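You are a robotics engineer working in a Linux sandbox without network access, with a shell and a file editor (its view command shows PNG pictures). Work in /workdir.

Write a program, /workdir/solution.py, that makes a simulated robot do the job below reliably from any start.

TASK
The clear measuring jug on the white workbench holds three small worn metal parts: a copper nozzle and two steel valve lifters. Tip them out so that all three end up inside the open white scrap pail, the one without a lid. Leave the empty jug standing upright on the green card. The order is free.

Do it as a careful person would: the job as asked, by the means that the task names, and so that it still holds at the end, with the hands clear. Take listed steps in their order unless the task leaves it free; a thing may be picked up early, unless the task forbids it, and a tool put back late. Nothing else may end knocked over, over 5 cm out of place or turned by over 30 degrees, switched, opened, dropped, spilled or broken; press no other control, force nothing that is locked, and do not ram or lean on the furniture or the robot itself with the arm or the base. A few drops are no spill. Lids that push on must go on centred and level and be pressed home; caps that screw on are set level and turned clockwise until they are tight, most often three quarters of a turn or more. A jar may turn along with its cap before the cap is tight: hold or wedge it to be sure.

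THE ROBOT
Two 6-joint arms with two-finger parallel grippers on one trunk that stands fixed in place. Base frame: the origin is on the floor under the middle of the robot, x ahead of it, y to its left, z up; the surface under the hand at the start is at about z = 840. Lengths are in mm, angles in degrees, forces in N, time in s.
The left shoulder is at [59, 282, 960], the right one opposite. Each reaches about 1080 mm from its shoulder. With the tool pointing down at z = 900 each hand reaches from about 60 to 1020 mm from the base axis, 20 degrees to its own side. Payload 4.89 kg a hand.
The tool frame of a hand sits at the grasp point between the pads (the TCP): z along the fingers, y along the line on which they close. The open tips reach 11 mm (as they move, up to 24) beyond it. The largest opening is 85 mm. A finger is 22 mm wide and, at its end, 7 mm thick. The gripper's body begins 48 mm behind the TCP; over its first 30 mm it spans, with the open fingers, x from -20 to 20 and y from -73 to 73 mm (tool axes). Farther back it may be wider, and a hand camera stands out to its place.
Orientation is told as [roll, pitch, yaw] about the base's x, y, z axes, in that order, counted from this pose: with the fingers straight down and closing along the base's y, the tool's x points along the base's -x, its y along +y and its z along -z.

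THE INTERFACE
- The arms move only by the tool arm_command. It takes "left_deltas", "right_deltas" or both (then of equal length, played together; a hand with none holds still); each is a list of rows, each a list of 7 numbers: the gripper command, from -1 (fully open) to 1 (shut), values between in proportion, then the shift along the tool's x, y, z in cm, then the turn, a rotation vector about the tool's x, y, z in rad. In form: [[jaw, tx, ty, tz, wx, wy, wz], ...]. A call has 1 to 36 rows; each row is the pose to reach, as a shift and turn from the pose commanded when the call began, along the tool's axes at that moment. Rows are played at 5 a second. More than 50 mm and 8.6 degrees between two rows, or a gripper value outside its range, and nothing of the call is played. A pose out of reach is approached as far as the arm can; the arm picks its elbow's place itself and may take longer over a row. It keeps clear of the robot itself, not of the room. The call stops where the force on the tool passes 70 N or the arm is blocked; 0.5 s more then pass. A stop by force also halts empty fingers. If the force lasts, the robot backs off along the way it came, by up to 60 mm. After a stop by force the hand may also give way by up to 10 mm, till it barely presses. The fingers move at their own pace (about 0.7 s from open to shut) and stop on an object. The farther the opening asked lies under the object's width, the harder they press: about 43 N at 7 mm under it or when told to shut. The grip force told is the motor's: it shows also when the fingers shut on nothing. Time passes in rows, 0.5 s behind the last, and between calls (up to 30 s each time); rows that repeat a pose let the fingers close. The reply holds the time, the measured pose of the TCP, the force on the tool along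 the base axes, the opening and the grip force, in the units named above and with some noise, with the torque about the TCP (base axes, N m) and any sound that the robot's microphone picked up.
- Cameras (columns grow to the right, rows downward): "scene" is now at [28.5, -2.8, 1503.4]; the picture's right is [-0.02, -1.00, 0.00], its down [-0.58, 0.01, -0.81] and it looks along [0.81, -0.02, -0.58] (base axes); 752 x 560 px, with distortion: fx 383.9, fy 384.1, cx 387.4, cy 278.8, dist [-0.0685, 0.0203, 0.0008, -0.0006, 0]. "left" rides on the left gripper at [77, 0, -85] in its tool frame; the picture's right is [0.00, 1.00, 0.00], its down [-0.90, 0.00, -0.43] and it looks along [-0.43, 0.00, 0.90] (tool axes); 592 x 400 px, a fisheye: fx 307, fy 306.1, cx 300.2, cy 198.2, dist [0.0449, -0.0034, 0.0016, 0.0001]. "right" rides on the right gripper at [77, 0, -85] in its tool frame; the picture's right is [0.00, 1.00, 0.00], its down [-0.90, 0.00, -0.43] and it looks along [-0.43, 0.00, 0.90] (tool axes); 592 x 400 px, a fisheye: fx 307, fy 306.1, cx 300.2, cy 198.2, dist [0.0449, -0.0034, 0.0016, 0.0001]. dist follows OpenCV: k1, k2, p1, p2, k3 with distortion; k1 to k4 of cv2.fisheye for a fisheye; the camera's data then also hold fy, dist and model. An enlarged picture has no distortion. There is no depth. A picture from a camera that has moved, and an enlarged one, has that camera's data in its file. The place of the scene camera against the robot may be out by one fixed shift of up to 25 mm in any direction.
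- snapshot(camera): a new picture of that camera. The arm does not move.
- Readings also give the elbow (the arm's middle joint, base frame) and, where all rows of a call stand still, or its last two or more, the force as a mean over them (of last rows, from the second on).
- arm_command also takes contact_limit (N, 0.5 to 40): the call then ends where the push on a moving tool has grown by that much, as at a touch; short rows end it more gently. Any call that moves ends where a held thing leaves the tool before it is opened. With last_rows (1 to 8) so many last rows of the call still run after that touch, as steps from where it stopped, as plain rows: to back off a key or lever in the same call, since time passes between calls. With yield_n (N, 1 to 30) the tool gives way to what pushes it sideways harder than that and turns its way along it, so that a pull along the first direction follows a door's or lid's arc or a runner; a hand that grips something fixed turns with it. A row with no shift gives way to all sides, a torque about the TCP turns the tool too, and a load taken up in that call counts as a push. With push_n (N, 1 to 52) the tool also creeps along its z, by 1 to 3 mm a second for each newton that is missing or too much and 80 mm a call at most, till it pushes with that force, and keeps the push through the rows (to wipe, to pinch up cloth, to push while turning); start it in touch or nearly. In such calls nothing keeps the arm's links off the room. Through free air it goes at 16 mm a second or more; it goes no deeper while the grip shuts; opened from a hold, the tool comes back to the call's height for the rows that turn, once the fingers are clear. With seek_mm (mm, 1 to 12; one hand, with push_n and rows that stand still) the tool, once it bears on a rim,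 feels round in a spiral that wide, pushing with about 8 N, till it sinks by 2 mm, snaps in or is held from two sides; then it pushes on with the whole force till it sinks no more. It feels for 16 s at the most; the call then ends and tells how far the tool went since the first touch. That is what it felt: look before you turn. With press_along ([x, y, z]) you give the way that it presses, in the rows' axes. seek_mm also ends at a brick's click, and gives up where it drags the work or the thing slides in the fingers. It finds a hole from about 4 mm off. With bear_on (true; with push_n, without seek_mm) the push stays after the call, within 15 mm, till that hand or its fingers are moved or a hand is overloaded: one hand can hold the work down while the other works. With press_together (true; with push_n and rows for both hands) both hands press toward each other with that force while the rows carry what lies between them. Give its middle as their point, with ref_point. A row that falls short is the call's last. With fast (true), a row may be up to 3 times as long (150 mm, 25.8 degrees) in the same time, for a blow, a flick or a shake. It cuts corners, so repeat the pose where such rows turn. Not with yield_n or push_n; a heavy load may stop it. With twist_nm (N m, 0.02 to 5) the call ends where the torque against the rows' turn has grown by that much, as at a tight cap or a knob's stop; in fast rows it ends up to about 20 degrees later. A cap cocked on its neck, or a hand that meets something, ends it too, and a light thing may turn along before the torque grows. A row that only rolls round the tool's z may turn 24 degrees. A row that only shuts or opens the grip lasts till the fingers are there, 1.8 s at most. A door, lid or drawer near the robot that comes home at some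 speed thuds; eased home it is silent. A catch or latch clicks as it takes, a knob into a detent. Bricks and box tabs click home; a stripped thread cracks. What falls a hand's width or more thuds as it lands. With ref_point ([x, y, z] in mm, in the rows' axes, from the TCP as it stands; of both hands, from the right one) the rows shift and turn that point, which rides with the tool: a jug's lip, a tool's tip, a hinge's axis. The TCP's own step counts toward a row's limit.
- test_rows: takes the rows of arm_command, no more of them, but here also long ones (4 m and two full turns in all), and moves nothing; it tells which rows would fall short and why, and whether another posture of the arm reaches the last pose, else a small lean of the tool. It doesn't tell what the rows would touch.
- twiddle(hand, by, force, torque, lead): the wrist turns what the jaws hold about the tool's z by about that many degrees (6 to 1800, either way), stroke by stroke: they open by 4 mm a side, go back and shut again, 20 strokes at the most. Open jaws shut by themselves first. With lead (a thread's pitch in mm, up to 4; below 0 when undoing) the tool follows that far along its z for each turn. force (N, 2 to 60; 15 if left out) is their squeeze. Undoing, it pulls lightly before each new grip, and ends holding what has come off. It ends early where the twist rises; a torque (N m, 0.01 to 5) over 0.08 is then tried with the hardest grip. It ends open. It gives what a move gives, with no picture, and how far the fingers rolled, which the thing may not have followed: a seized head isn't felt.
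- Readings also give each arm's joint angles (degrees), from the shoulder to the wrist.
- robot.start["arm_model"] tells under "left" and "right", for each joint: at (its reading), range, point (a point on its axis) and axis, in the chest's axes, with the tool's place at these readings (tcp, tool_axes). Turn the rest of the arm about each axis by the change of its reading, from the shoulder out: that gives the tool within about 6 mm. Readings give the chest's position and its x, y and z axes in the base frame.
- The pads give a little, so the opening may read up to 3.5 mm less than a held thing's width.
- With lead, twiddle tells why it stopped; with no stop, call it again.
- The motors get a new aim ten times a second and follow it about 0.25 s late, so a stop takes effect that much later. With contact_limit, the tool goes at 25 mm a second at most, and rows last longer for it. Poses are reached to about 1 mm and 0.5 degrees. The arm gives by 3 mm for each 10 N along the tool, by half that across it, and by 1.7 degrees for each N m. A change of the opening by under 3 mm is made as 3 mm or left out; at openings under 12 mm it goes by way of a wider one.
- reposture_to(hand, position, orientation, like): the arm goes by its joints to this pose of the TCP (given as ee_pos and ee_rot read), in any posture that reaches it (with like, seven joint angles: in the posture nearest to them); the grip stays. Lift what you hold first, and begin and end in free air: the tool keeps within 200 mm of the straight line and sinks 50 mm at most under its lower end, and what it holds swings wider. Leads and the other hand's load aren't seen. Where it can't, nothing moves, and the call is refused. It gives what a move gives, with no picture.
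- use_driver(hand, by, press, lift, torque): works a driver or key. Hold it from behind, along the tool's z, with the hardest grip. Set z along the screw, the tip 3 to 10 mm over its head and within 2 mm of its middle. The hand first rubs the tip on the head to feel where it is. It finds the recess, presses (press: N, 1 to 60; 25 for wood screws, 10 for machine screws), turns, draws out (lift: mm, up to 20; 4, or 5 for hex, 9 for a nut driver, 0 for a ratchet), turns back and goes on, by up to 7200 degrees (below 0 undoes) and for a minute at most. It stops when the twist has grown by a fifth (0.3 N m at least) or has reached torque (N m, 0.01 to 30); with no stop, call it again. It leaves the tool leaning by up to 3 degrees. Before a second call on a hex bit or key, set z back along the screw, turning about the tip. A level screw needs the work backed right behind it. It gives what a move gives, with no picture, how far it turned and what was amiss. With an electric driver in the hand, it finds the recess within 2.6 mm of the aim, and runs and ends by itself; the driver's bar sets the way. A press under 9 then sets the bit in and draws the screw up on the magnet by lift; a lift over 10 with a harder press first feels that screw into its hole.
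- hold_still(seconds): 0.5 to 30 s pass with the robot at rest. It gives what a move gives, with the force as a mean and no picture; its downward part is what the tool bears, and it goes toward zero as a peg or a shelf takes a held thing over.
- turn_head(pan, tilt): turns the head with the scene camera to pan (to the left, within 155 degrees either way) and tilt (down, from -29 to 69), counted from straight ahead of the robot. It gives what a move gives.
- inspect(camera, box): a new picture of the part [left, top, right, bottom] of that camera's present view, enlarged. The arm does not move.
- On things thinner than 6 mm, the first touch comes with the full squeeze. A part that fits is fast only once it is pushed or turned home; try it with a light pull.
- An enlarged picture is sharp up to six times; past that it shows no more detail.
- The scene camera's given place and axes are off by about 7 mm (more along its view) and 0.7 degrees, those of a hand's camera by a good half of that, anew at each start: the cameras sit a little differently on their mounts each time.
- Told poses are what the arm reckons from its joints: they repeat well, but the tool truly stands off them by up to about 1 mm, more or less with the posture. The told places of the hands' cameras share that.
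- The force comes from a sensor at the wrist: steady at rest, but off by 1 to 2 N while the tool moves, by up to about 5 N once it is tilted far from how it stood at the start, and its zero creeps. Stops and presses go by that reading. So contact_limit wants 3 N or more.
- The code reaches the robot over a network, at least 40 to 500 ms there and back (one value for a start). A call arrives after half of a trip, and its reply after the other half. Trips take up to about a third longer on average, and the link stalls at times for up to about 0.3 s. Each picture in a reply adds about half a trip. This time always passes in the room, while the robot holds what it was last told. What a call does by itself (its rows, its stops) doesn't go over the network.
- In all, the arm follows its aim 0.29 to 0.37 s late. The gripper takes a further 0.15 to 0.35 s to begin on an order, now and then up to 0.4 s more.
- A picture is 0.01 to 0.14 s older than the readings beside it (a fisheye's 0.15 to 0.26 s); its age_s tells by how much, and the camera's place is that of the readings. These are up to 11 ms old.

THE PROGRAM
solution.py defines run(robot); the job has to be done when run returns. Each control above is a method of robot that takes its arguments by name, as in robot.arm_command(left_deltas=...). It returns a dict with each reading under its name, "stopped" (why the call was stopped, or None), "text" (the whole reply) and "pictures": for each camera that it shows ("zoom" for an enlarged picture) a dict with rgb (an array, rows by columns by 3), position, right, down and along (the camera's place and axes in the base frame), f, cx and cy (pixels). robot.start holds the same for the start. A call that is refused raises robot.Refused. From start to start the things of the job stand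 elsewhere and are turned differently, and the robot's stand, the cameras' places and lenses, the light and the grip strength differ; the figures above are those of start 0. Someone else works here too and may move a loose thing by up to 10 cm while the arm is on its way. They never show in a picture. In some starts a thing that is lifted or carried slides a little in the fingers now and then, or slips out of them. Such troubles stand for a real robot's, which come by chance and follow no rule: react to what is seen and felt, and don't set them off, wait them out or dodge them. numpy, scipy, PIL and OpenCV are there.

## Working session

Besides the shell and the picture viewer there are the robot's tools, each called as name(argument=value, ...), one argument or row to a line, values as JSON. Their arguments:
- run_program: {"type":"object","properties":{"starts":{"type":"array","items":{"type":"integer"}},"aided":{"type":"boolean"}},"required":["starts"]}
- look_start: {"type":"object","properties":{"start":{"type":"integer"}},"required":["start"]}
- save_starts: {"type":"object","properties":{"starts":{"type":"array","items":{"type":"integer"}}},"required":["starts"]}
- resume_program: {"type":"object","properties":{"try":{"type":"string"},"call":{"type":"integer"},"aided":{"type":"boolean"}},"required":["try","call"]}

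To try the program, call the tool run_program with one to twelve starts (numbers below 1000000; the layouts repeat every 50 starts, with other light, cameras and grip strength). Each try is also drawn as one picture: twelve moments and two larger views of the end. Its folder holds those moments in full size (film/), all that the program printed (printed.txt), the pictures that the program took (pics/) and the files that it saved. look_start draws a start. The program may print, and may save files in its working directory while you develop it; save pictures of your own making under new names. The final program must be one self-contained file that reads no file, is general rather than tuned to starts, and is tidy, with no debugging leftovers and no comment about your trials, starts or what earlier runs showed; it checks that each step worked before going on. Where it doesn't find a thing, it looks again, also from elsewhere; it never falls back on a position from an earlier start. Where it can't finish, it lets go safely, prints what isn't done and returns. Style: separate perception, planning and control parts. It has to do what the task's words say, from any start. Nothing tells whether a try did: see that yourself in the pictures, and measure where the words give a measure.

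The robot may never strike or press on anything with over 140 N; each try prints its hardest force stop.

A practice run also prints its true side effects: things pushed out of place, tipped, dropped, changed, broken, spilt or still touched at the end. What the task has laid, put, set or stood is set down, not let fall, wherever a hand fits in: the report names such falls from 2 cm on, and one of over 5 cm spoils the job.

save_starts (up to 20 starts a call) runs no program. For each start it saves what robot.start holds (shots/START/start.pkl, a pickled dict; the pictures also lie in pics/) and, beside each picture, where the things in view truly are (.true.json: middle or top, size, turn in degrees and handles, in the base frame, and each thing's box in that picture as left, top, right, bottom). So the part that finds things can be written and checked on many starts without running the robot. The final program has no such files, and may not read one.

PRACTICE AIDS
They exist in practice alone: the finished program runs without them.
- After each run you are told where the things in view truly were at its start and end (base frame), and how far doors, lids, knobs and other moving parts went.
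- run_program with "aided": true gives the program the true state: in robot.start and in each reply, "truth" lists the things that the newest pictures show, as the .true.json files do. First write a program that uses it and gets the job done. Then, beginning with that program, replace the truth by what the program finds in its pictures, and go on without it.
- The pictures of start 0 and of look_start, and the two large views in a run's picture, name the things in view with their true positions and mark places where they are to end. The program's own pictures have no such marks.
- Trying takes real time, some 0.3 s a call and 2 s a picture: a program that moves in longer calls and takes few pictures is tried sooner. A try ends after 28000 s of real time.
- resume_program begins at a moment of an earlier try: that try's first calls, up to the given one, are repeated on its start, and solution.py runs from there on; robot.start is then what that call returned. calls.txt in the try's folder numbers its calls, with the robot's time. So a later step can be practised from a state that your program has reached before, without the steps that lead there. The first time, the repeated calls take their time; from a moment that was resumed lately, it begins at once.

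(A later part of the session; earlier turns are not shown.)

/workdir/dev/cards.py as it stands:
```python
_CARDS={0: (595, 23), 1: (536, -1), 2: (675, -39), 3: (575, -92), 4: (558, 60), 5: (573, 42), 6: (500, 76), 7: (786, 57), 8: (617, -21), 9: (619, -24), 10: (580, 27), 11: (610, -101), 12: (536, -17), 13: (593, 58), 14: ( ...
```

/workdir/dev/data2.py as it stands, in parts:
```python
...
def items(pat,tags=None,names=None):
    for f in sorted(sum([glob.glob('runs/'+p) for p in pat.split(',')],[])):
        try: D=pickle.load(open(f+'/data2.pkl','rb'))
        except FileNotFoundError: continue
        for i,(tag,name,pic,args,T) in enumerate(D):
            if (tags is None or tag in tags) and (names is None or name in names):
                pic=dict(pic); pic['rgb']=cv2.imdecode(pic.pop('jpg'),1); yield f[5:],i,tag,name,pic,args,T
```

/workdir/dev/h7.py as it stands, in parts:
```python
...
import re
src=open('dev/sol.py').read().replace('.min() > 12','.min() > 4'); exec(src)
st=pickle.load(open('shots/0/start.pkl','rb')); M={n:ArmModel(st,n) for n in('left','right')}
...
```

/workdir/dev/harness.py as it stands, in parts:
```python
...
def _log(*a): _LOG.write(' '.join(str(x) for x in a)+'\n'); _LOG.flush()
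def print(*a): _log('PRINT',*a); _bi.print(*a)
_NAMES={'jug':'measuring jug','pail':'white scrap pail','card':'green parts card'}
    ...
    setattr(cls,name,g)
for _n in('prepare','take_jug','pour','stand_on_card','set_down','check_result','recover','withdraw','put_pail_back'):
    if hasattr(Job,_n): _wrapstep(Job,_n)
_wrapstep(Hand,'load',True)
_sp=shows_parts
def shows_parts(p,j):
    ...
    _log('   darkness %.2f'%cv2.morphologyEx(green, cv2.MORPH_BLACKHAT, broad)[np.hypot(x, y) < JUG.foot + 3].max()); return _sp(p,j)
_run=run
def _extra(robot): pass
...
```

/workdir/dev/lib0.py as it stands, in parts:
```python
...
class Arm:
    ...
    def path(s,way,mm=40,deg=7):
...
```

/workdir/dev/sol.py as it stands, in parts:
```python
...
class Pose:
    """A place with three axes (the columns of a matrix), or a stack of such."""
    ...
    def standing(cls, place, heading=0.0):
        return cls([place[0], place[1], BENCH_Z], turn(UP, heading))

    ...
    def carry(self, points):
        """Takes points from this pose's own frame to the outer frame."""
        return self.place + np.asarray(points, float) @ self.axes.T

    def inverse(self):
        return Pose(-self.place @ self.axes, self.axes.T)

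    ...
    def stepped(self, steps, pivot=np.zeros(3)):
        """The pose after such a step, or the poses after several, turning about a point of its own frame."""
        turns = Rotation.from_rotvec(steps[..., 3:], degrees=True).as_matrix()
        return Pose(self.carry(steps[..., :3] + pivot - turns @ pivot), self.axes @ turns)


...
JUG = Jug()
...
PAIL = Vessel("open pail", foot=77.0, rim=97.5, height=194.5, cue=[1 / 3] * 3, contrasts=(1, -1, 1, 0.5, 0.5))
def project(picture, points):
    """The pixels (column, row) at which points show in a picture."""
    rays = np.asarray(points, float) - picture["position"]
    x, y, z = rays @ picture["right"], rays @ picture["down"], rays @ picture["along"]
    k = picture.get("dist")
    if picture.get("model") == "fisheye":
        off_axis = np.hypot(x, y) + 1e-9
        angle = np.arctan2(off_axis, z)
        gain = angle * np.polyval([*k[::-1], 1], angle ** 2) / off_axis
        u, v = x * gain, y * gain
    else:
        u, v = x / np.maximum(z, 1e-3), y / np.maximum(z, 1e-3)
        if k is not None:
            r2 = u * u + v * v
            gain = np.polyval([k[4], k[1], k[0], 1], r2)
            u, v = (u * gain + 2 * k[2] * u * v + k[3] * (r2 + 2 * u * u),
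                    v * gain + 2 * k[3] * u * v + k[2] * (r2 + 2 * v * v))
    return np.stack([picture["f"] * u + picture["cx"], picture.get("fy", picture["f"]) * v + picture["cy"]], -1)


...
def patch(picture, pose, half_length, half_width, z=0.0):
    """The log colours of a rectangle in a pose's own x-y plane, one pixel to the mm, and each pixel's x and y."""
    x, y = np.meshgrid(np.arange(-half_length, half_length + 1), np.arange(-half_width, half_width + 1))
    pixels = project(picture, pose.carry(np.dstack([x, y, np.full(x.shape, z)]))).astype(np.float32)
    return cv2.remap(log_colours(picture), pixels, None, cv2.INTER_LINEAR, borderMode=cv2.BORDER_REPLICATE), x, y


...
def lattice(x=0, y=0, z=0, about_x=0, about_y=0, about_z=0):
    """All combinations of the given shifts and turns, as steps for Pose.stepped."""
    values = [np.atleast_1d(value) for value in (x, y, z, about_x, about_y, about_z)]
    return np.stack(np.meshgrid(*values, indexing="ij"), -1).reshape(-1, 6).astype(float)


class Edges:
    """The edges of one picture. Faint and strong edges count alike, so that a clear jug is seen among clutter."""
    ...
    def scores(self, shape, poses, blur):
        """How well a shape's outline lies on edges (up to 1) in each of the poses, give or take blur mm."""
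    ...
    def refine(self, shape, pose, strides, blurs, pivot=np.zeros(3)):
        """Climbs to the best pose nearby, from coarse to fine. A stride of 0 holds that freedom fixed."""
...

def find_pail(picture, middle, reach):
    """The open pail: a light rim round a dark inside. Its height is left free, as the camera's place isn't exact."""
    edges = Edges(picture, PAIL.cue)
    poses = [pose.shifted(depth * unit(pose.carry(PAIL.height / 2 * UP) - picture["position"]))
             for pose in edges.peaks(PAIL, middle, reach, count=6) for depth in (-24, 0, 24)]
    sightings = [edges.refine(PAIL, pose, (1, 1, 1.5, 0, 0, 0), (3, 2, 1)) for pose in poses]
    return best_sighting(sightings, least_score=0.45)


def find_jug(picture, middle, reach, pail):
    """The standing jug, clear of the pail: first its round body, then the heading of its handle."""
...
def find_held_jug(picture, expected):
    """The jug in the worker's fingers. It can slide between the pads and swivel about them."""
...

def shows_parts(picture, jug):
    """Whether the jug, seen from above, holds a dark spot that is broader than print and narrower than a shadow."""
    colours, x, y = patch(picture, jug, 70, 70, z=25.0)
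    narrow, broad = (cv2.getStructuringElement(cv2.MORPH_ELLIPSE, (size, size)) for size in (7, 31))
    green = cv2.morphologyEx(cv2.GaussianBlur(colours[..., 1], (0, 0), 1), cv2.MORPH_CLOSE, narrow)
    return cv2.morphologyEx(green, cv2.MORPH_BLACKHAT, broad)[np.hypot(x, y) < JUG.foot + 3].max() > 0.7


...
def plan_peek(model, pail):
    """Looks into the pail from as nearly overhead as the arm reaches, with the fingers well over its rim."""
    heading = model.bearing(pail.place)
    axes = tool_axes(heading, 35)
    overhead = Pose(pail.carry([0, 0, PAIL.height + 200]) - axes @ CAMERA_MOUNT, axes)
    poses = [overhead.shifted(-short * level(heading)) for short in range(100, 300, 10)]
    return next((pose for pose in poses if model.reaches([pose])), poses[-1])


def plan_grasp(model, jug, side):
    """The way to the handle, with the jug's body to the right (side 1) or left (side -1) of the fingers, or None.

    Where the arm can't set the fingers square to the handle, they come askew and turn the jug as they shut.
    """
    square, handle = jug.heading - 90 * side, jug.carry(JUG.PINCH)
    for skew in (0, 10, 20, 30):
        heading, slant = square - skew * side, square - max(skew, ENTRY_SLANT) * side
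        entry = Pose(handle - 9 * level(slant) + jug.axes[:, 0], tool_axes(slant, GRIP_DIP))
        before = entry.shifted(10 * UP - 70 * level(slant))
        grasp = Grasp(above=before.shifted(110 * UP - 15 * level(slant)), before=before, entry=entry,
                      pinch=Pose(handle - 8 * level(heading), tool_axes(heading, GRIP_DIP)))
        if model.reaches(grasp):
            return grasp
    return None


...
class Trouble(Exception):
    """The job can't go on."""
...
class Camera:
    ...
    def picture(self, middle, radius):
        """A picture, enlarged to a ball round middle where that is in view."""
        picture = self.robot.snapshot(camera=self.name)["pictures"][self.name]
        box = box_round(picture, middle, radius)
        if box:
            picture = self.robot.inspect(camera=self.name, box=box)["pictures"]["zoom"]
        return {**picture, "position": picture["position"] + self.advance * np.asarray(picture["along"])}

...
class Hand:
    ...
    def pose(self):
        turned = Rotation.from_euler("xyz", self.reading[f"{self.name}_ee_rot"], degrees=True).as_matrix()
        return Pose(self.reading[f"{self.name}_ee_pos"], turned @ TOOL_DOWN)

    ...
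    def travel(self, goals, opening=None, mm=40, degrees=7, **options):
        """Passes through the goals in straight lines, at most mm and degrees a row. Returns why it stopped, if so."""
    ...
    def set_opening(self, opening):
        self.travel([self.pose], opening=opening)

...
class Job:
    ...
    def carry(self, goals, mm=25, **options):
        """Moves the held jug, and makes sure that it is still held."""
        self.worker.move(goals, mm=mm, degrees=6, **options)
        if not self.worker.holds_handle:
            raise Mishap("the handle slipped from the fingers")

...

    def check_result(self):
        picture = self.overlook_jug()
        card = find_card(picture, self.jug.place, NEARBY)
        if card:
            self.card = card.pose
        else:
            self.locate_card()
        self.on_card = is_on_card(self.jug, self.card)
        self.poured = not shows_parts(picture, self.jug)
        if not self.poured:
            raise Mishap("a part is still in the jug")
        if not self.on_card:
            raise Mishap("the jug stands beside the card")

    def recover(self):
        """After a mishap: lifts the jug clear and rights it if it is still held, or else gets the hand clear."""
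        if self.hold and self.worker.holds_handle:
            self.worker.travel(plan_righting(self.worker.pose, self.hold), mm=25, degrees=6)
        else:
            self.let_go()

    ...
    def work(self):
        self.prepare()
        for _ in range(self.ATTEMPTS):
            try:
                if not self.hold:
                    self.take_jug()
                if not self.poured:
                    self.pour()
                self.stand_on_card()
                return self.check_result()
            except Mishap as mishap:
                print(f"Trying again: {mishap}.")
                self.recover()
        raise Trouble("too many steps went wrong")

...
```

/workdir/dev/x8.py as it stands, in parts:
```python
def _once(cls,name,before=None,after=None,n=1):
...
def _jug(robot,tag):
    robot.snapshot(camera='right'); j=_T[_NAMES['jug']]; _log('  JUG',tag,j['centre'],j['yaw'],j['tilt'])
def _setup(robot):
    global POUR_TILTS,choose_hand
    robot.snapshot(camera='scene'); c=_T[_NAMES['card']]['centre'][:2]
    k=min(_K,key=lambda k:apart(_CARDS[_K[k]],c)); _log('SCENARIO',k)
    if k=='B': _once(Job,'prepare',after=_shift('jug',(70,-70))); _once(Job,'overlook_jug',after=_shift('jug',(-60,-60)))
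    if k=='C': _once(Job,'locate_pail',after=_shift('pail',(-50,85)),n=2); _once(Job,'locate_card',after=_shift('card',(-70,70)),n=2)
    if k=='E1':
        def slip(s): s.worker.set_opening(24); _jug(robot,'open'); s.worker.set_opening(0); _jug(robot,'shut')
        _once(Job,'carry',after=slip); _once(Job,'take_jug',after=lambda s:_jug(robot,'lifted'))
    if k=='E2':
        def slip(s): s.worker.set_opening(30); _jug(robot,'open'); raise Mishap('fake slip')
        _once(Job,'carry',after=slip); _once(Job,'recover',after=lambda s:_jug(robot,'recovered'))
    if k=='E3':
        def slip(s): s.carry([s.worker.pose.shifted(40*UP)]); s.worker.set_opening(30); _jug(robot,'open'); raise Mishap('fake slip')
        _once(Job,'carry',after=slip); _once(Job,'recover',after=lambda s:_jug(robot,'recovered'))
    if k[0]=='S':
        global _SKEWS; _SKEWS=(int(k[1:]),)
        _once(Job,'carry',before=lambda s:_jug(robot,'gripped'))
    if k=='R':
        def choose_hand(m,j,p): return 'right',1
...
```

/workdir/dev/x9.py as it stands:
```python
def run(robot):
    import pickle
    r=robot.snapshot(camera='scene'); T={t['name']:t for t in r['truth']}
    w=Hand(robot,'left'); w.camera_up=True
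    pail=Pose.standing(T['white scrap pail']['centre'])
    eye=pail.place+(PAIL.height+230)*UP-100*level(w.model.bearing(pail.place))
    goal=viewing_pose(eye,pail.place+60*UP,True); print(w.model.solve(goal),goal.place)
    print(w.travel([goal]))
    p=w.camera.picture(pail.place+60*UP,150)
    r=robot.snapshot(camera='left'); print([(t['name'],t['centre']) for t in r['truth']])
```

View /workdir/v/peek.png

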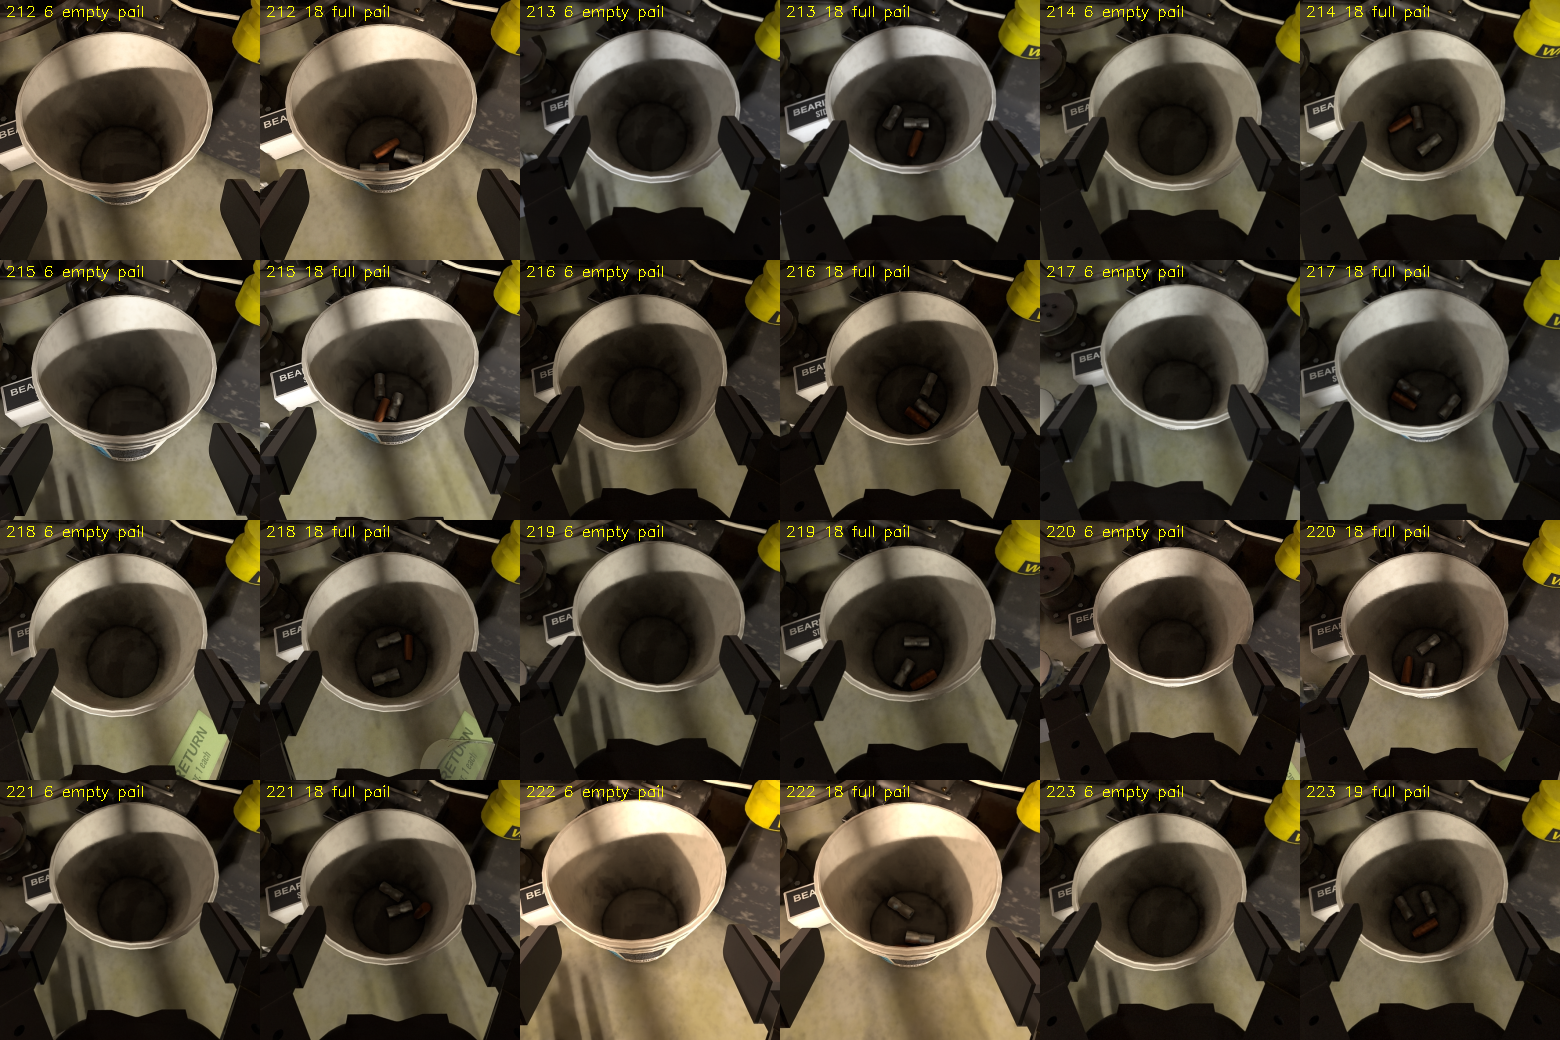

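```bash
cd /workdir && cat > dev/h11.py <<'E'
import sys; sys.path[:0]=['dev']
from sol import *; from data2 import items
def spot(picture,pail,margin):
    colours,x,y=patch(picture,pail,110,110,z=20.0)
    eye=pail.inverse().carry(picture['position']); share=(PAIL.height-20)/(eye[2]-20)
    vis=(np.hypot(x+share*(eye[0]-x),y+share*(eye[1]-y))<PAIL.rim-margin)&(np.hypot(x,y)<PAIL.foot)
    narrow,broad=(cv2.getStructuringElement(cv2.MORPH_ELLIPSE,(s,s)) for s in(7,31))
    red=cv2.morphologyEx(cv2.GaussianBlur(colours[...,0],(0,0),1),cv2.MORPH_OPEN,narrow)
    return cv2.morphologyEx(red,cv2.MORPH_TOPHAT,broad)[vis].max()
for margin in(20,30,35):
  R={'empty':[],'full':[]}
  for run,i,tag,name,pic,a,T in items('027*',['empty','full'],['find_pail']):
    c=np.array(T['white scrap pail']['centre'])
    R[tag].append([spot(pic,Pose.standing(c+[dx,dy,0]),margin) for dx,dy in((0,0),(15,0),(-15,0),(0,15),(0,-15))])
  print(margin,'empty max',np.max(R['empty'],0).round(2),'full min',np.min(R['full'],0).round(2),np.sort(np.array(R['full'])[:,0]).round(2))
E
python3 dev/h11.py
```

```text
20 empty max [0.27 0.25 0.55 0.26 0.62] full min [1.11 0.3  1.11 1.11 0.88] [1.11 1.13 1.2  1.27 1.28 1.29 1.3  1.33 1.39 1.43 1.48 1.5 ]
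30 empty max [0.27 0.25 0.38 0.25 0.54] full min [0.88 0.15 1.11 0.88 0.67] [0.88 0.92 1.   1.04 1.18 1.21 1.27 1.29 1.31 1.43 1.48 1.5 ]
35 empty max [0.25 0.25 0.27 0.25 0.28] full min [0.23 0.15 1.11 0.17 0.3 ] [0.23 0.88 0.92 1.04 1.05 1.12 1.21 1.23 1.27 1.43 1.48 1.5 ]
```

```bash
cd /workdir && python3 - <<'E'
s=open('dev/sol.py').read()
def rep(a,b):
    global s
    assert s.count(a)==1,(s.count(a),a); s=s.replace(a,b)
a=s.index('def shows_parts('); b=s.index('# ====',a)
s=s[:a]+'''def has_spot(image, where):
    """Whether a patch has a light spot that is broader than print and narrower than a wall's shading."""
    narrow, broad = (cv2.getStructuringElement(cv2.MORPH_ELLIPSE, (size, size)) for size in (7, 31))
    image = cv2.morphologyEx(cv2.GaussianBlur(image, (0, 0), 1), cv2.MORPH_OPEN, narrow)
    return bool(np.any(cv2.morphologyEx(image, cv2.MORPH_TOPHAT, broad)[where] > 0.7))


def jug_shows_parts(picture, jug):
    """Seen from above, parts in the clear jug are darker than the bench."""
    colours, x, y = patch(picture, jug, 70, 70, z=25.0)
    return has_spot(-colours[..., 1], np.hypot(x, y) < JUG.foot + 3)


def pail_shows_parts(picture, pail):
    """Parts are lighter than the pail's shaded floor, as far as the near rim lets that be seen."""
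    colours, x, y = patch(picture, pail, 110, 110, z=20.0)
    eye = pail.inverse().carry(picture["position"])
    share = (PAIL.height - 20) / (eye[2] - 20)
    in_sight = np.hypot(x + share * (eye[0] - x), y + share * (eye[1] - y)) < PAIL.rim - 18
    return has_spot(colours[..., 0], in_sight & (np.hypot(x, y) < PAIL.foot))


'''+s[b:]
rep("for short in range(100, 300, 10)]","for short in range(120, 300, 10)]")
rep('''    def check_result(self):
''','''    def check_jug(self):
''')
rep("not shows_parts(picture, self.jug)","not jug_shows_parts(picture, self.jug)")
rep('''    def recover(self):''','''    def check_pail(self):
        worker = self.worker
        worker.travel([plan_peek(worker.model, self.pail)])
        picture = worker.camera.picture(self.pail.carry([0, 0, PAIL.height / 2]), 170)
        worker.travel([worker.rests[True]])
        seen = find_pail(picture, self.pail.place, 40)
        self.poured = pail_shows_parts(picture, seen.pose if seen else self.pail)
        if not self.poured:
            raise Trouble("the jug is empty, but no parts show in the pail")

    def recover(self):''')
rep('''                return self.check_result()
''','''                self.check_jug()
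                return self.check_pail()
''')
open('dev/sol.py','w').write(s)
h=open('dev/harness.py').read()
h=h.replace("'check_result'","'check_jug','check_pail'")
a=h.index('_sp=shows_parts'); b=h.index('_run=run')
h=h[:a]+'''_hs=has_spot
def has_spot(image,where):
    narrow, broad = (cv2.getStructuringElement(cv2.MORPH_ELLIPSE, (size, size)) for size in (7, 31))
    im = cv2.morphologyEx(cv2.GaussianBlur(image, (0, 0), 1), cv2.MORPH_OPEN, narrow)
    _log('   spot %.2f area %d'%(cv2.morphologyEx(im, cv2.MORPH_TOPHAT, broad)[where].max(initial=0),where.sum()))
    _log('   parts',[(np.array(t['centre'])-_T[_NAMES['pail']]['centre']).round().tolist() for t in _T.values() if t['name'][:3] in('tor','val')]); return _hs(image,where)
'''+h[b:]
open('dev/harness.py','w').write(h)
E
cat > dev/h12.py <<'E'
import sys; sys.path[:0]=['dev']
from sol import *; from data2 import items; import sol_v2
for run,i,tag,name,pic,a,T in items('027*',['empty','full'],['find_pail']):
    s=find_pail(pic,a[0],40); print(tag[0],int(pail_shows_parts(pic,s.pose if s else Pose.standing(a[0]))),'*' if not s else '',end=' | ')
print()
n=0;bad=0
for run,i,tag,name,pic,a,T in items('027*,025*',['take_jug','check_result'],['find_jug']):
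    if pic['along'][2]<-.8:
        s=find_jug(pic,a[0],a[1],Pose(*a[2])); j=Pose.standing(s.pose.place,s.pose.heading); n+=1; bad+=jug_shows_parts(pic,j)!=(tag=='take_jug')
print(n,bad)
E
python3 dev/h12.py
```

```text
e 0  | f 1  | e 0 * | f 1  | e 0 * | f 1  | e 0  | f 1  | e 0 * | f 1 * | e 0  | f 1  | e 0 * | f 1 * | e 0  | f 1  | e 0  | f 1  | e 0  | f 1 * | e 0  | f 1  | e 0 * | f 1  | 
48 0
```

```bash
cd /workdir && python3 - <<'E'
s=open('dev/x8.py').read()
s=s[:s.index("    if k=='R':")]+'''    if k[0]=='L':
        def slip(s): s.worker.set_opening(int(k[2:])); _jug(robot,'open'); s.worker.set_opening(0); _jug(robot,'shut'); _log('   gap',s.worker.reading['left_finger_gap'],s.worker.pose.place)
        _once(Job,{'a':'take_jug','b':'pour'}[k[1]],after=slip)
    if k=='A':
        full=list(POUR_TILTS); POUR_TILTS=[80,84,88,91,93,94,95]; Job.LEAST_PARTS_WEIGHT=-9
        def back(s):
            global POUR_TILTS
            POUR_TILTS=full; Job.LEAST_PARTS_WEIGHT=1.2
        _once(Job,'check_jug',before=back)
_K={'La13':1,'La20':2,'Lb13':3,'Lb20':4,'A':6,'S30':7}
_SKEWS=(0,10,20,30)
'''
open('dev/x8.py','w').write(s)
E
sed 's/for skew in (0, 10, 20, 30)/for skew in _SKEWS/' dev/sol.py | cat - dev/harness.py dev/cards.py dev/x8.py > solution.py; python3 -c "import solution"; rm -f log.txt
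```

```text
(no output)
```

run_program(
  starts=[251,252,253,254,256,257],
  aided=true,
)

```text
start 251: the program ran to its end; ended at 118 s after 87 calls; force stops 0; side effects: none; picture: runs/028_start251/film.png
truly, at the start (base frame, mm): torch nozzle middle [714.0, 170.0, 870.0], turned -45.0 degrees; white scrap pail middle [940.0, 64.0, 937.0], turned -117.0 degrees; valve lifter middle [701.0, 218.0, 869.0], turned -45.0 degrees; valve lifter middle [744.0, 204.0, 869.0], turned -45.0 degrees; measuring jug middle [711.0, 209.0, 912.0], turned 135.0 degrees; green parts card middle [536.0, -1.0, 840.0], turned 5.0 degrees; black bottle cap middle [856.0, 382.0, 1152.0], turned -82.0 degrees
truly, at the end (base frame, mm): torch nozzle middle [916.0, 71.0, 852.0], turned 9.0 degrees; white scrap pail middle [941.0, 62.0, 937.0], turned -117.0 degrees; valve lifter middle [939.0, 54.0, 853.0], turned 3.0 degrees; valve lifter middle [979.0, 26.0, 868.0], turned 43.0 degrees; measuring jug middle [545.0, 15.0, 913.0], turned 71.0 degrees; green parts card middle [536.0, -1.0, 840.0], turned 5.0 degrees; black bottle cap middle [856.0, 382.0, 1152.0], turned -82.0 degrees; cola bottle middle [856.0, 382.0, 992.0], turned -82.0 degrees
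truly, parts that move: first aid cabinet door turns from 0 (shut) to 105 (open) degrees: 0 at the start, 0 to 0 on the way, 0 at the end; engine fan turns from 0 (shut) to 360 (open) degrees: -0 at the start, -0 to -0 on the way, -0 at the end
Done: the jug stands empty on the card.

start 252: the program ran to its end; ended at 112 s after 84 calls; force stops 0; side effects: none; picture: runs/028_start252/film.png
truly, at the start (base frame, mm): torch nozzle middle [714.0, 170.0, 870.0], turned -45.0 degrees; white scrap pail middle [940.0, 64.0, 937.0], turned -117.0 degrees; valve lifter middle [701.0, 218.0, 869.0], turned -45.0 degrees; valve lifter middle [744.0, 204.0, 869.0], turned -45.0 degrees; measuring jug middle [711.0, 208.0, 912.0], turned 135.0 degrees; green parts card middle [675.0, -40.0, 840.0], turned 64.0 degrees
truly, at the end (base frame, mm): torch nozzle middle [928.0, 44.0, 852.0], turned 46.0 degrees; white scrap pail middle [939.0, 58.0, 937.0], turned -117.0 degrees; valve lifter middle [901.0, 38.0, 853.0], turned 30.0 degrees; valve lifter middle [963.0, 11.0, 853.0], turned -67.0 degrees; measuring jug middle [676.0, -31.0, 913.0], turned 78.0 degrees; green parts card middle [675.0, -40.0, 840.0], turned 64.0 degrees; black bottle cap middle [856.0, 382.0, 1152.0], turned -82.0 degrees; cola bottle middle [856.0, 382.0, 992.0], turned -82.0 degrees
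truly, parts that move: first aid cabinet door turns from 0 (shut) to 105 (open) degrees: 0 at the start, 0 to 0 on the way, 0 at the end
Done: the jug stands empty on the card.

start 253: the program ran to its end; ended at 135 s after 84 calls; force stops 0; side effects: none; picture: runs/028_start253/film.png
truly, at the start (base frame, mm): torch nozzle middle [714.0, 170.0, 870.0], turned -45.0 degrees; white scrap pail middle [940.0, 64.0, 937.0], turned -117.0 degrees; valve lifter middle [701.0, 218.0, 869.0], turned -45.0 degrees; valve lifter middle [744.0, 204.0, 869.0], turned -45.0 degrees; measuring jug middle [711.0, 208.0, 912.0], turned 135.0 degrees; green parts card middle [575.0, -93.0, 840.0], turned 73.0 degrees
truly, at the end (base frame, mm): torch nozzle middle [934.0, 14.0, 852.0], turned 28.0 degrees; white scrap pail middle [938.0, 53.0, 937.0], turned -117.0 degrees; valve lifter middle [895.0, 39.0, 853.0], turned -5.0 degrees; valve lifter middle [970.0, 33.0, 853.0], turned -47.0 degrees; measuring jug middle [577.0, -82.0, 913.0], turned 74.0 degrees; green parts card middle [575.0, -93.0, 840.0], turned 73.0 degrees; black bottle cap middle [856.0, 382.0, 1152.0], turned -82.0 degrees; cola bottle middle [856.0, 382.0, 992.0], turned -82.0 degrees
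truly, parts that move: first aid cabinet door turns from 0 (shut) to 105 (open) degrees: 0 at the start, 0 to 0 on the way, 0 at the end
Done: the jug stands empty on the card.

start 254: the program ran to its end; ended at 140 s after 84 calls; force stops 0; side effects: none; picture: runs/028_start254/film.png
truly, at the start (base frame, mm): torch nozzle middle [749.0, 135.0, 870.0], turned -45.0 degrees; white scrap pail middle [975.0, 29.0, 937.0], turned -117.0 degrees; valve lifter middle [737.0, 183.0, 869.0], turned -45.0 degrees; valve lifter middle [779.0, 169.0, 869.0], turned -45.0 degrees; measuring jug middle [746.0, 173.0, 912.0], turned 135.0 degrees; green parts card middle [558.0, 60.0, 840.0], turned 79.0 degrees
truly, at the end (base frame, mm): torch nozzle middle [977.0, -7.0, 852.0], turned 49.0 degrees; white scrap pail middle [977.0, 11.0, 937.0], turned -117.0 degrees; valve lifter middle [946.0, -24.0, 853.0], turned -100.0 degrees; valve lifter middle [1011.0, 33.0, 853.0], turned 157.0 degrees; measuring jug middle [568.0, 70.0, 913.0], turned 74.0 degrees; green parts card middle [558.0, 60.0, 840.0], turned 79.0 degrees; black bottle cap middle [891.0, 347.0, 1152.0], turned -82.0 degrees
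truly, parts that move: engine fan turns from 0 (shut) to 360 (open) degrees: -0 at the start, -0 to -0 on the way, -0 at the end
Done: the jug stands empty on the card.

start 256: the program ran to its end; ended at 233 s after 137 calls; force stops 0; side effects: none; picture: runs/028_start256/film.png
truly, at the start (base frame, mm): torch nozzle middle [714.0, 170.0, 870.0], turned -45.0 degrees; white scrap pail middle [940.0, 64.0, 937.0], turned -117.0 degrees; valve lifter middle [701.0, 218.0, 869.0], turned -45.0 degrees; valve lifter middle [744.0, 204.0, 869.0], turned -45.0 degrees; measuring jug middle [711.0, 208.0, 912.0], turned 135.0 degrees; green parts card middle [500.0, 76.0, 840.0], turned 57.0 degrees
truly, at the end (base frame, mm): torch nozzle middle [880.0, 44.0, 852.0], turned 21.0 degrees; white scrap pail middle [938.0, 54.0, 937.0], turned -116.0 degrees; valve lifter middle [923.0, -6.0, 868.0], turned 77.0 degrees; valve lifter middle [947.0, 36.0, 853.0], turned -4.0 degrees; measuring jug middle [501.0, 83.0, 913.0], turned 81.0 degrees; green parts card middle [500.0, 75.0, 840.0], turned 57.0 degrees; black bottle cap middle [856.0, 382.0, 1152.0], turned -82.0 degrees; cola bottle middle [856.0, 382.0, 992.0], turned -82.0 degrees
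truly, parts that move: first aid cabinet door turns from 0 (shut) to 105 (open) degrees: 0 at the start, 0 to 0 on the way, 0 at the end
Trying again: a part is still in the jug.
Done: the jug stands empty on the card.

start 257: the program ran to its end; ended at 154 s after 118 calls; force stops 0; side effects: none; picture: runs/028_start257/film.png
truly, at the start (base frame, mm): torch nozzle middle [749.0, 205.0, 870.0], turned -45.0 degrees; white scrap pail middle [975.0, 99.0, 937.0], turned -117.0 degrees; valve lifter middle [737.0, 253.0, 869.0], turned -45.0 degrees; valve lifter middle [779.0, 239.0, 869.0], turned -45.0 degrees; measuring jug middle [746.0, 244.0, 912.0], turned 135.0 degrees; green parts card middle [786.0, 57.0, 840.0], turned 43.0 degrees
truly, at the end (base frame, mm): torch nozzle middle [985.0, 122.0, 852.0], turned 133.0 degrees; white scrap pail middle [975.0, 82.0, 937.0], turned -118.0 degrees; valve lifter middle [949.0, 43.0, 853.0], turned 56.0 degrees; valve lifter middle [1008.0, 54.0, 853.0], turned -114.0 degrees; measuring jug middle [768.0, 50.0, 913.0], turned 104.0 degrees; green parts card middle [786.0, 57.0, 840.0], turned 43.0 degrees; black bottle cap middle [891.0, 418.0, 1152.0], turned -82.0 degrees
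truly, parts that move: first aid cabinet door turns from 0 (shut) to 105 (open) degrees: 0 at the start, 0 to 0 on the way, 0 at the end
Trying again: the jug didn't meet the bench where it should.
Trying again: the jug didn't meet the bench where it should.
Done: the jug stands empty on the card.
```

```bash
cd /workdir && for d in runs/028_*; do echo == $d; grep "SCEN\|JUG\|gap \|held\|PRINT\|parts\|spot\|\.\. " $d/log.txt | grep -v " load " | cut -c1-170 | head -32; done
```

```text
== runs/028_start251
SCENARIO La13
  JUG open [693.0, 212.0, 1113.0] 129.0 27
  JUG shut [710.0, 207.0, 1137.0] 136.0 8
   gap 10.0 [ 651.6  261.  1167. ]
   find_held_jug 0.37 [595.2 117.2] slide [7.2, -0.2, 2.7, -0.1, 0.8, -6.4] errH [4.3 1.  7.2] errC [ 4.4 -0.2  8. ] tilt 6.7/8 (0.2s)
  .. arm_command t 69.8  ['heard: thud']
   find_held_jug 0.38 [533.1   5. ] slide [6.6, 0.1, -0.3, -0.0, 0.7, -1.0] errH [ 4.4 -0.2  9.3] errC [ 3.9 -1.   9. ] tilt 6.5/6 (0.2s)
  .. arm_command t 101.1 stopped in row 14 (left hand): the force on the tool changed by as much as was asked; the commanded pose now l []
   spot 0.21 area 8585
   parts [[-25.0, 9.0, -85.0], [38.0, -36.0, -69.0]]
   spot 1.18 area 15686
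   parts [[-25.0, 9.0, -85.0], [38.0, -36.0, -69.0]]
PRINT Done: the jug stands empty on the card.
== runs/028_start252
SCENARIO La20
  JUG open [703.0, 213.0, 1125.0] 135.0 17
  JUG shut [708.0, 211.0, 1138.0] 137.0 8
   gap 10.3 [ 647.9  262.5 1167.1]
   find_held_jug 0.36 [610.5 120.2] slide [6.8, -0.1, 2.1, 0.0, -3.2, -10.4] errH [6.5 0.5 2.9] errC [4.7 0.2 3.9] tilt 6.1/7 (0.2s)
  .. arm_command t 67.2  ['heard: thud, thud, thud']
   find_held_jug 0.44 [670.6 -44.5] slide [2.4, 0.0, -1.2, 0.0, 2.0, -6.0] errH [ 7.4 -0.4 -0.3] errC [ 6.4 -1.   0.5] tilt 2.6/3 (0.2s)
  .. arm_command t 96.8 stopped in row 17 (left hand): the force on the tool changed by as much as was asked; the commanded pose now l []
   spot 0.23 area 8585
   parts [[-11.0, -14.0, -85.0], [24.0, -47.0, -84.0]]
   spot 1.22 area 15483
   parts [[-11.0, -14.0, -85.0], [24.0, -47.0, -84.0]]
PRINT Done: the jug stands empty on the card.
== runs/028_start253
SCENARIO Lb13
   find_held_jug 0.33 [626.7  99.9] slide [0.2, -0.1, -4.2, -0.1, -10.3, 3.9] errH [12.6 -2.8  4.2] errC [ 4.7 -1.3  4.2] tilt 0.5/0 (0.2s)
  .. arm_command t 75.2  ['heard: thud, thud']
  JUG open [615.0, 138.0, 1109.0] 85.0 18
  JUG shut [620.0, 125.0, 1130.0] 89.0 10
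   gap 9.7 [ 620.2  206.6 1163.4]
   find_held_jug 0.41 [564.1 -92.9] slide [9.0, -0.0, 0.6, -0.0, 1.3, -23.7] errH [14.7 -2.8  3.4] errC [ 4.6 -0.8  3.2] tilt 8.9/10 (0.2s)
  .. arm_command t 115.2 stopped in row 17 (left hand): the force on the tool changed by as much as was asked; the commanded pose now l []
   spot 0.20 area 8585
   parts [[-4.0, -39.0, -85.0], [32.0, -20.0, -84.0]]
   spot 1.25 area 15339
   parts [[-4.0, -39.0, -85.0], [32.0, -20.0, -84.0]]
PRINT Done: the jug stands empty on the card.
== runs/028_start254
SCENARIO Lb20
   find_held_jug 0.29 [678.7  85.7] slide [3.2, -0.1, 2.1, -0.0, -1.9, -0.5] errH [5.1 0.  5. ] errC [ 5.7 -1.1  3.7] tilt 2.6/5 (0.2s)
  .. arm_command t 79.7  ['heard: thud']
  JUG open [660.0, 112.0, 1103.0] 84.0 23
  JUG shut [652.0, 95.0, 1131.0] 81.0 12
   gap 10.5 [ 665.3  175.4 1165.6]
   find_held_jug 0.35 [543.2  60.2] slide [14.4, 0.1, -0.6, -0.0, -1.7, -18.9] errH [5.3 0.3 3.7] errC [4.4 0.3 4.7] tilt 14.7/14 (0.2s)
  .. arm_command t 119.8 stopped in row 14 (left hand): the force on the tool changed by as much as was asked; the commanded pose now l []
   spot 0.28 area 8585
   parts [[0.0, -18.0, -85.0], [34.0, 22.0, -84.0]]
   spot 1.26 area 8497
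   parts [[0.0, -18.0, -85.0], [34.0, 22.0, -84.0]]
PRINT Done: the jug stands empty on the card.
== runs/028_start256
SCENARIO A
   find_held_jug 0.33 [623.3 120. ] slide [0.6, -0.0, 0.6, 0.0, -8.5, -1.0] errH [ 6.4 -1.1  0. ] errC [ 5.6 -1.3 -0.2] tilt 0.6/1 (0.2s)
   find_held_jug 0.37 [502.8  68.5] slide [-0.6, -0.0, -0.9, 0.0, 0.0, 0.0] errH [ 6.4 -1.1 -0.5] errC [ 4.7 -0.7 -0.6] tilt 0.8/1 (0.2s)
  .. arm_command t 108.1 stopped in row 18 (left hand): the force on the tool changed by as much as was asked; the commanded pose now l []
   spot 1.64 area 8585
   parts [[-464.0, -23.0, -66.0], [-434.0, -31.0, -67.0]]
PRINT Trying again: a part is still in the jug.
   find_held_jug 0.30 [634.1 108. ] slide [-0.2, -0.0, -4.2, -0.2, -16.6, -1.8] errH [15.6 -2.2 -1. ] errC [ 7.3 -1.8 -1.5] tilt 0.2/0 (0.2s)
  .. arm_command t 175.4  ['heard: thud']
   find_held_jug 0.37 [503.7  68.4] slide [0.4, 0.0, 5.1, -0.3, 10.0, 1.0] errH [ 5.7  0.2 -0.1] errC [ 5.1 -0.4 -0.8] tilt 0.2/0 (0.2s)
  .. arm_command t 211.9 stopped in row 18 (left hand): the force on the tool changed by as much as was asked; the commanded pose now l []
   spot 0.51 area 8585
   parts [[-58.0, -10.0, -85.0], [9.0, -18.0, -84.0]]
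   spot 1.28 area 15112
   parts [[-58.0, -10.0, -85.0], [9.0, -18.0, -84.0]]
PRINT Done: the jug stands empty on the card.
== runs/028_start257
SCENARIO S30
  JUG gripped [745.0, 245.0, 913.0] 133.0 0
   find_held_jug 0.30 [654.1 144.8] slide [-3.4, 0.3, -9.0, -1.2, -15.9, 32.6] errH [22.8 -1.2 51.8] errC [ 5.6  0.3 52.8] tilt 3.5/1 (0.3s)
  .. arm_command t 62.7  ['heard: thud, thud']
   find_held_jug 0.26 [750.8  41.4] slide [21.4, 0.1, -0.6, 0.0, -3.7, -7.3] errH [29.9  2.8 43.4] errC [13.5  2.1 44.6] tilt 21.7/6 (0.2s)
  .. arm_command t 89.5 stopped in row 3 (left hand): the force on the tool changed by as much as was asked; the commanded pose now li []
  .. arm_command t 90.6 stopped in row 3 (left hand): the force on the tool changed by as much as was asked; the commanded pose now li []
  .. arm_command t 91.7 stopped in row 2 (left hand): the force on the tool changed by as much as was asked; the commanded pose now li []
PRINT Trying again: the jug didn't meet the bench where it should.
   find_held_jug 0.27 [792.5  38.3] slide [-7.6, -0.1, -3.0, -0.0, -12.3, -26.1] errH [29.5  3.4 20.8] errC [ 7.   1.9 18.8] tilt 1.5/2 (0.2s)
  .. arm_command t 112.1 stopped in row 10 (left hand): the force on the tool changed by as much as was asked; the commanded pose now l []
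  .. arm_command t 113.1 stopped in row 3 (left hand): the force on the tool changed by as much as was asked; the commanded pose now li []
  .. arm_command t 114.2 stopped in row 3 (left hand): the force on the tool changed by as much as was asked; the commanded pose now li []
PRINT Trying again: the jug didn't meet the bench where it should.
   find_held_jug 0.41 [781.  40.] slide [-0.8, 0.0, -5.4, -0.3, -10.0, -31.0] errH [39.   4.5 -8.3] errC [10.8  3.4 -9.6] tilt 0.5/2 (0.2s)
  .. arm_command t 136.4 stopped in row 21 (left hand): the force on the tool changed by as much as was asked; the commanded pose now l []
   spot 0.25 area 8585
   parts [[10.0, 40.0, -85.0], [33.0, -28.0, -84.0]]
   spot 1.19 area 12362
   parts [[10.0, 40.0, -85.0], [33.0, -28.0, -84.0]]
PRINT Done: the jug stands empty on the card.
```

```bash
cd /workdir && cat > dev/h13.py <<'E'
import sys; sys.path[:0]=['dev']
from sol import *; from data2 import items
from multiprocessing import Pool
def f(it):
    run,i,tag,name,pic,a,T=it
    expected=Pose(*a[0]); edges=Edges(pic,JUG.cue); tr=T.get('measuring jug')
    slides=lattice(y=np.arange(-24,25,4),z=np.arange(-36,37,4),about_x=np.arange(-24,25,3))
    poses=expected.stepped(slides,JUG.PINCH); sc=edges.scores(JUG,poses,2.5)
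    got=find_held_jug(pic,expected)
    pts=np.array([[0,0,0],[0,0,144.]])
    d=lambda p,q: np.abs((p.carry(pts)-q.carry(pts))@q.axes)[:,1:].max()
    far=[k for k in np.argsort(-sc)[:400] if d(poses[k],got.pose)>18][:6]
    alts=[edges.refine(JUG,poses[k],(0,1,1,.8,0,.6),(2,1,0),JUG.PINCH) for k in far]
    alts=[x for x in alts if d(x.pose,got.pose)>12]
    err=np.linalg.norm((got.pose.carry([14.5,0,72.5])-tr['centre'])) if tr else -1
    return run,tag,round(float(got.score),2),round(float(max([x.score for x in alts],default=0)),2),round(float(err)),round(float(d(got.pose,expected)))
if __name__=='__main__':
    R=Pool(2).map(f,list(items('016*,021*,022*,025*,027*',None,['find_held_jug'])))
    for tag in('pour','stand_on_card'):
        Q=[r for r in R if r[1]==tag]; Q.sort(key=lambda r:r[2]-r[3]); print(tag,len(Q),Q[:6]); print(' score',np.percentile([r[2] for r in Q],[0,10,50]),'err max',sorted(r[4] for r in Q)[-5:],'dev',sorted(r[5] for r in Q)[-8:])
E
python3 dev/h13.py
```

```text
multiprocessing.pool.RemoteTraceback: 
"""
Traceback (most recent call last):
  File "/workdir/dev/h13.py", line 12, in f
    far=[k for k in np.argsort(-sc)[:400] if d(poses[k],got.pose)>18][:6]
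                                                        ^^^^^^^^
AttributeError: 'NoneType' object has no attribute 'pose'
"""

The above exception was the direct cause of the following exception:

Traceback (most recent call last):
  File "/workdir/dev/h13.py", line 18, in <module>
    R=Pool(2).map(f,list(items('016*,021*,022*,025*,027*',None,['find_held_jug'])))
AttributeError: 'NoneType' object has no attribute 'pose'
```

```bash
cd /workdir && sed -i 's/^    got=find_held_jug(pic,expected)/    got=find_held_jug(pic,expected)\n    if not got: return run,tag,0,0,0,0/' dev/h13.py && python3 dev/h13.py
```

```text
pour 63 [('016_start59', 'pour', 0, 0, 0, 0), ('027_start223', 'pour', 0, 0, 0, 0), ('016_start55', 'pour', 0.27, 0.24, 5, 13), ('027_start219', 'pour', 0.34, 0.3, 5, 5), ('016_start53', 'pour', 0.3, 0.25, 6, 5), ('021_start62', 'pour', 0.34, 0.29, 3, 2)]
 score [0.   0.29 0.32] err max [8, 9, 10, 10, 15] dev [12, 12, 13, 13, 13, 13, 14, 16]
stand_on_card 60 [('025_start10008', 'stand_on_card', 0.35, 0.28, -1, 4), ('016_start55', 'stand_on_card', 0.28, 0.21, 2, 24), ('016_start59', 'stand_on_card', 0.35, 0.26, 7, 5), ('027_start214', 'stand_on_card', 0.3, 0.21, 3, 7), ('022_start81', 'stand_on_card', 0.35, 0.25, 9, 3), ('025_start5604', 'stand_on_card', 0.33, 0.23, -1, 2)]
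 score [0.28  0.34  0.405] err max [8, 9, 9, 12, 12] dev [16, 16, 18, 18, 20, 21, 22, 24]
```

```bash
cd /workdir && cat > dev/h14.py <<'E'
import sys; sys.path[:0]=['dev']
from sol import *; from data2 import items
from multiprocessing import Pool
def f(it):
    run,i,tag,name,pic,a,T=it
    expected=Pose(*a[0]); edges=Edges(pic,JUG.cue); tr=T.get('measuring jug')
    slides=lattice(y=np.arange(-24,25,4),z=np.arange(-36,37,4),about_x=np.arange(-24,25,3))
    poses=expected.stepped(slides,JUG.PINCH); sc=edges.scores(JUG,poses,2.5); out=[]
    for w in(0,.0005,.001,.0015):
        cost=lambda p:w*np.linalg.norm(p.place-expected.place,axis=-1)
        S=[edges.refine(JUG,poses[k],(0,1,1,.8,0,.6),(2,1,0),JUG.PINCH) for k in np.argsort(cost(poses)-sc)[:4]]
        g=max(S,key=lambda s:s.score)
        out.append((round(float(g.score),2),round(float(np.linalg.norm(g.pose.carry([14.5,0,72.5])-tr['centre']))),round(float(np.degrees(np.arccos(min(1,g.pose.axes[2,2]))))-tr['tilt'])))
    return run,tag,out
if __name__=='__main__':
    R=Pool(2).map(f,list(items('016*,021*,022*,024*,027*,028*',None,['find_held_jug'])))
    for r in R:
        if r[0].startswith('028') or max(o[1] for o in r[2])>11 or max(abs(o[2]) for o in r[2])>3 or min(o[0] for o in r[2])<.27: print(r)
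    print(len(R))
E
python3 dev/h14.py
```

```text
('016_start59', 'pour', [(0.25, 7, 0), (0.25, 7, 0), (0.25, 7, 0), (0.25, 7, 0)])
('016_start61', 'stand_on_card', [(0.49, 12, -1), (0.49, 12, -1), (0.49, 12, -1), (0.49, 12, -1)])
('022_start105', 'pour', [(0.32, 15, 0), (0.32, 15, 0), (0.32, 15, 0), (0.32, 15, 0)])
('022_start105', 'stand_on_card', [(0.33, 12, 0), (0.33, 12, 0), (0.33, 12, 0), (0.33, 12, 0)])
('027_start223', 'pour', [(0.22, 48, 20), (0.22, 48, 20), (0.22, 4, 0), (0.22, 4, 0)])
('028_start251', 'pour', [(0.37, 9, -1), (0.37, 9, -1), (0.37, 9, -1), (0.37, 9, -1)])
('028_start251', 'stand_on_card', [(0.38, 10, 1), (0.38, 10, 1), (0.38, 10, 1), (0.38, 10, 1)])
('028_start252', 'pour', [(0.36, 6, -1), (0.36, 6, -1), (0.36, 6, -1), (0.36, 6, -1)])
('028_start252', 'stand_on_card', [(0.44, 6, 0), (0.44, 6, 0), (0.44, 6, 0), (0.44, 6, 0)])
('028_start253', 'pour', [(0.33, 6, 0), (0.33, 6, 0), (0.33, 6, 0), (0.33, 7, 0)])
('028_start253', 'stand_on_card', [(0.41, 6, -1), (0.41, 6, -1), (0.41, 6, -1), (0.41, 6, -1)])
('028_start254', 'pour', [(0.29, 7, -2), (0.29, 7, -2), (0.29, 7, -2), (0.29, 7, -2)])
('028_start254', 'stand_on_card', [(0.35, 6, 1), (0.35, 6, 1), (0.35, 6, 1), (0.35, 6, 1)])
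('028_start256', 'pour', [(0.33, 6, 0), (0.33, 6, 0), (0.33, 6, 0), (0.33, 6, 0)])
('028_start256', 'stand_on_card', [(0.37, 5, 0), (0.37, 5, 0), (0.37, 5, 0), (0.37, 5, 0)])
('028_start256', 'pour', [(0.3, 8, 0), (0.3, 8, 0), (0.3, 7, 0), (0.3, 7, 0)])
('028_start256', 'stand_on_card', [(0.37, 5, 0), (0.37, 5, 0), (0.37, 5, 0), (0.37, 5, 0)])
('028_start257', 'pour', [(0.3, 53, 3), (0.3, 53, 3), (0.3, 52, 2), (0.3, 52, 2)])
('028_start257', 'stand_on_card', [(0.26, 47, 16), (0.26, 45, 11), (0.26, 45, 11), (0.26, 45, 11)])
('028_start257', 'stand_on_card', [(0.27, 20, -1), (0.27, 20, -1), (0.27, 20, -1), (0.27, 20, -1)])
('028_start257', 'stand_on_card', [(0.41, 15, -1), (0.41, 15, -1), (0.41, 15, -1), (0.41, 15, -1)])
128
```

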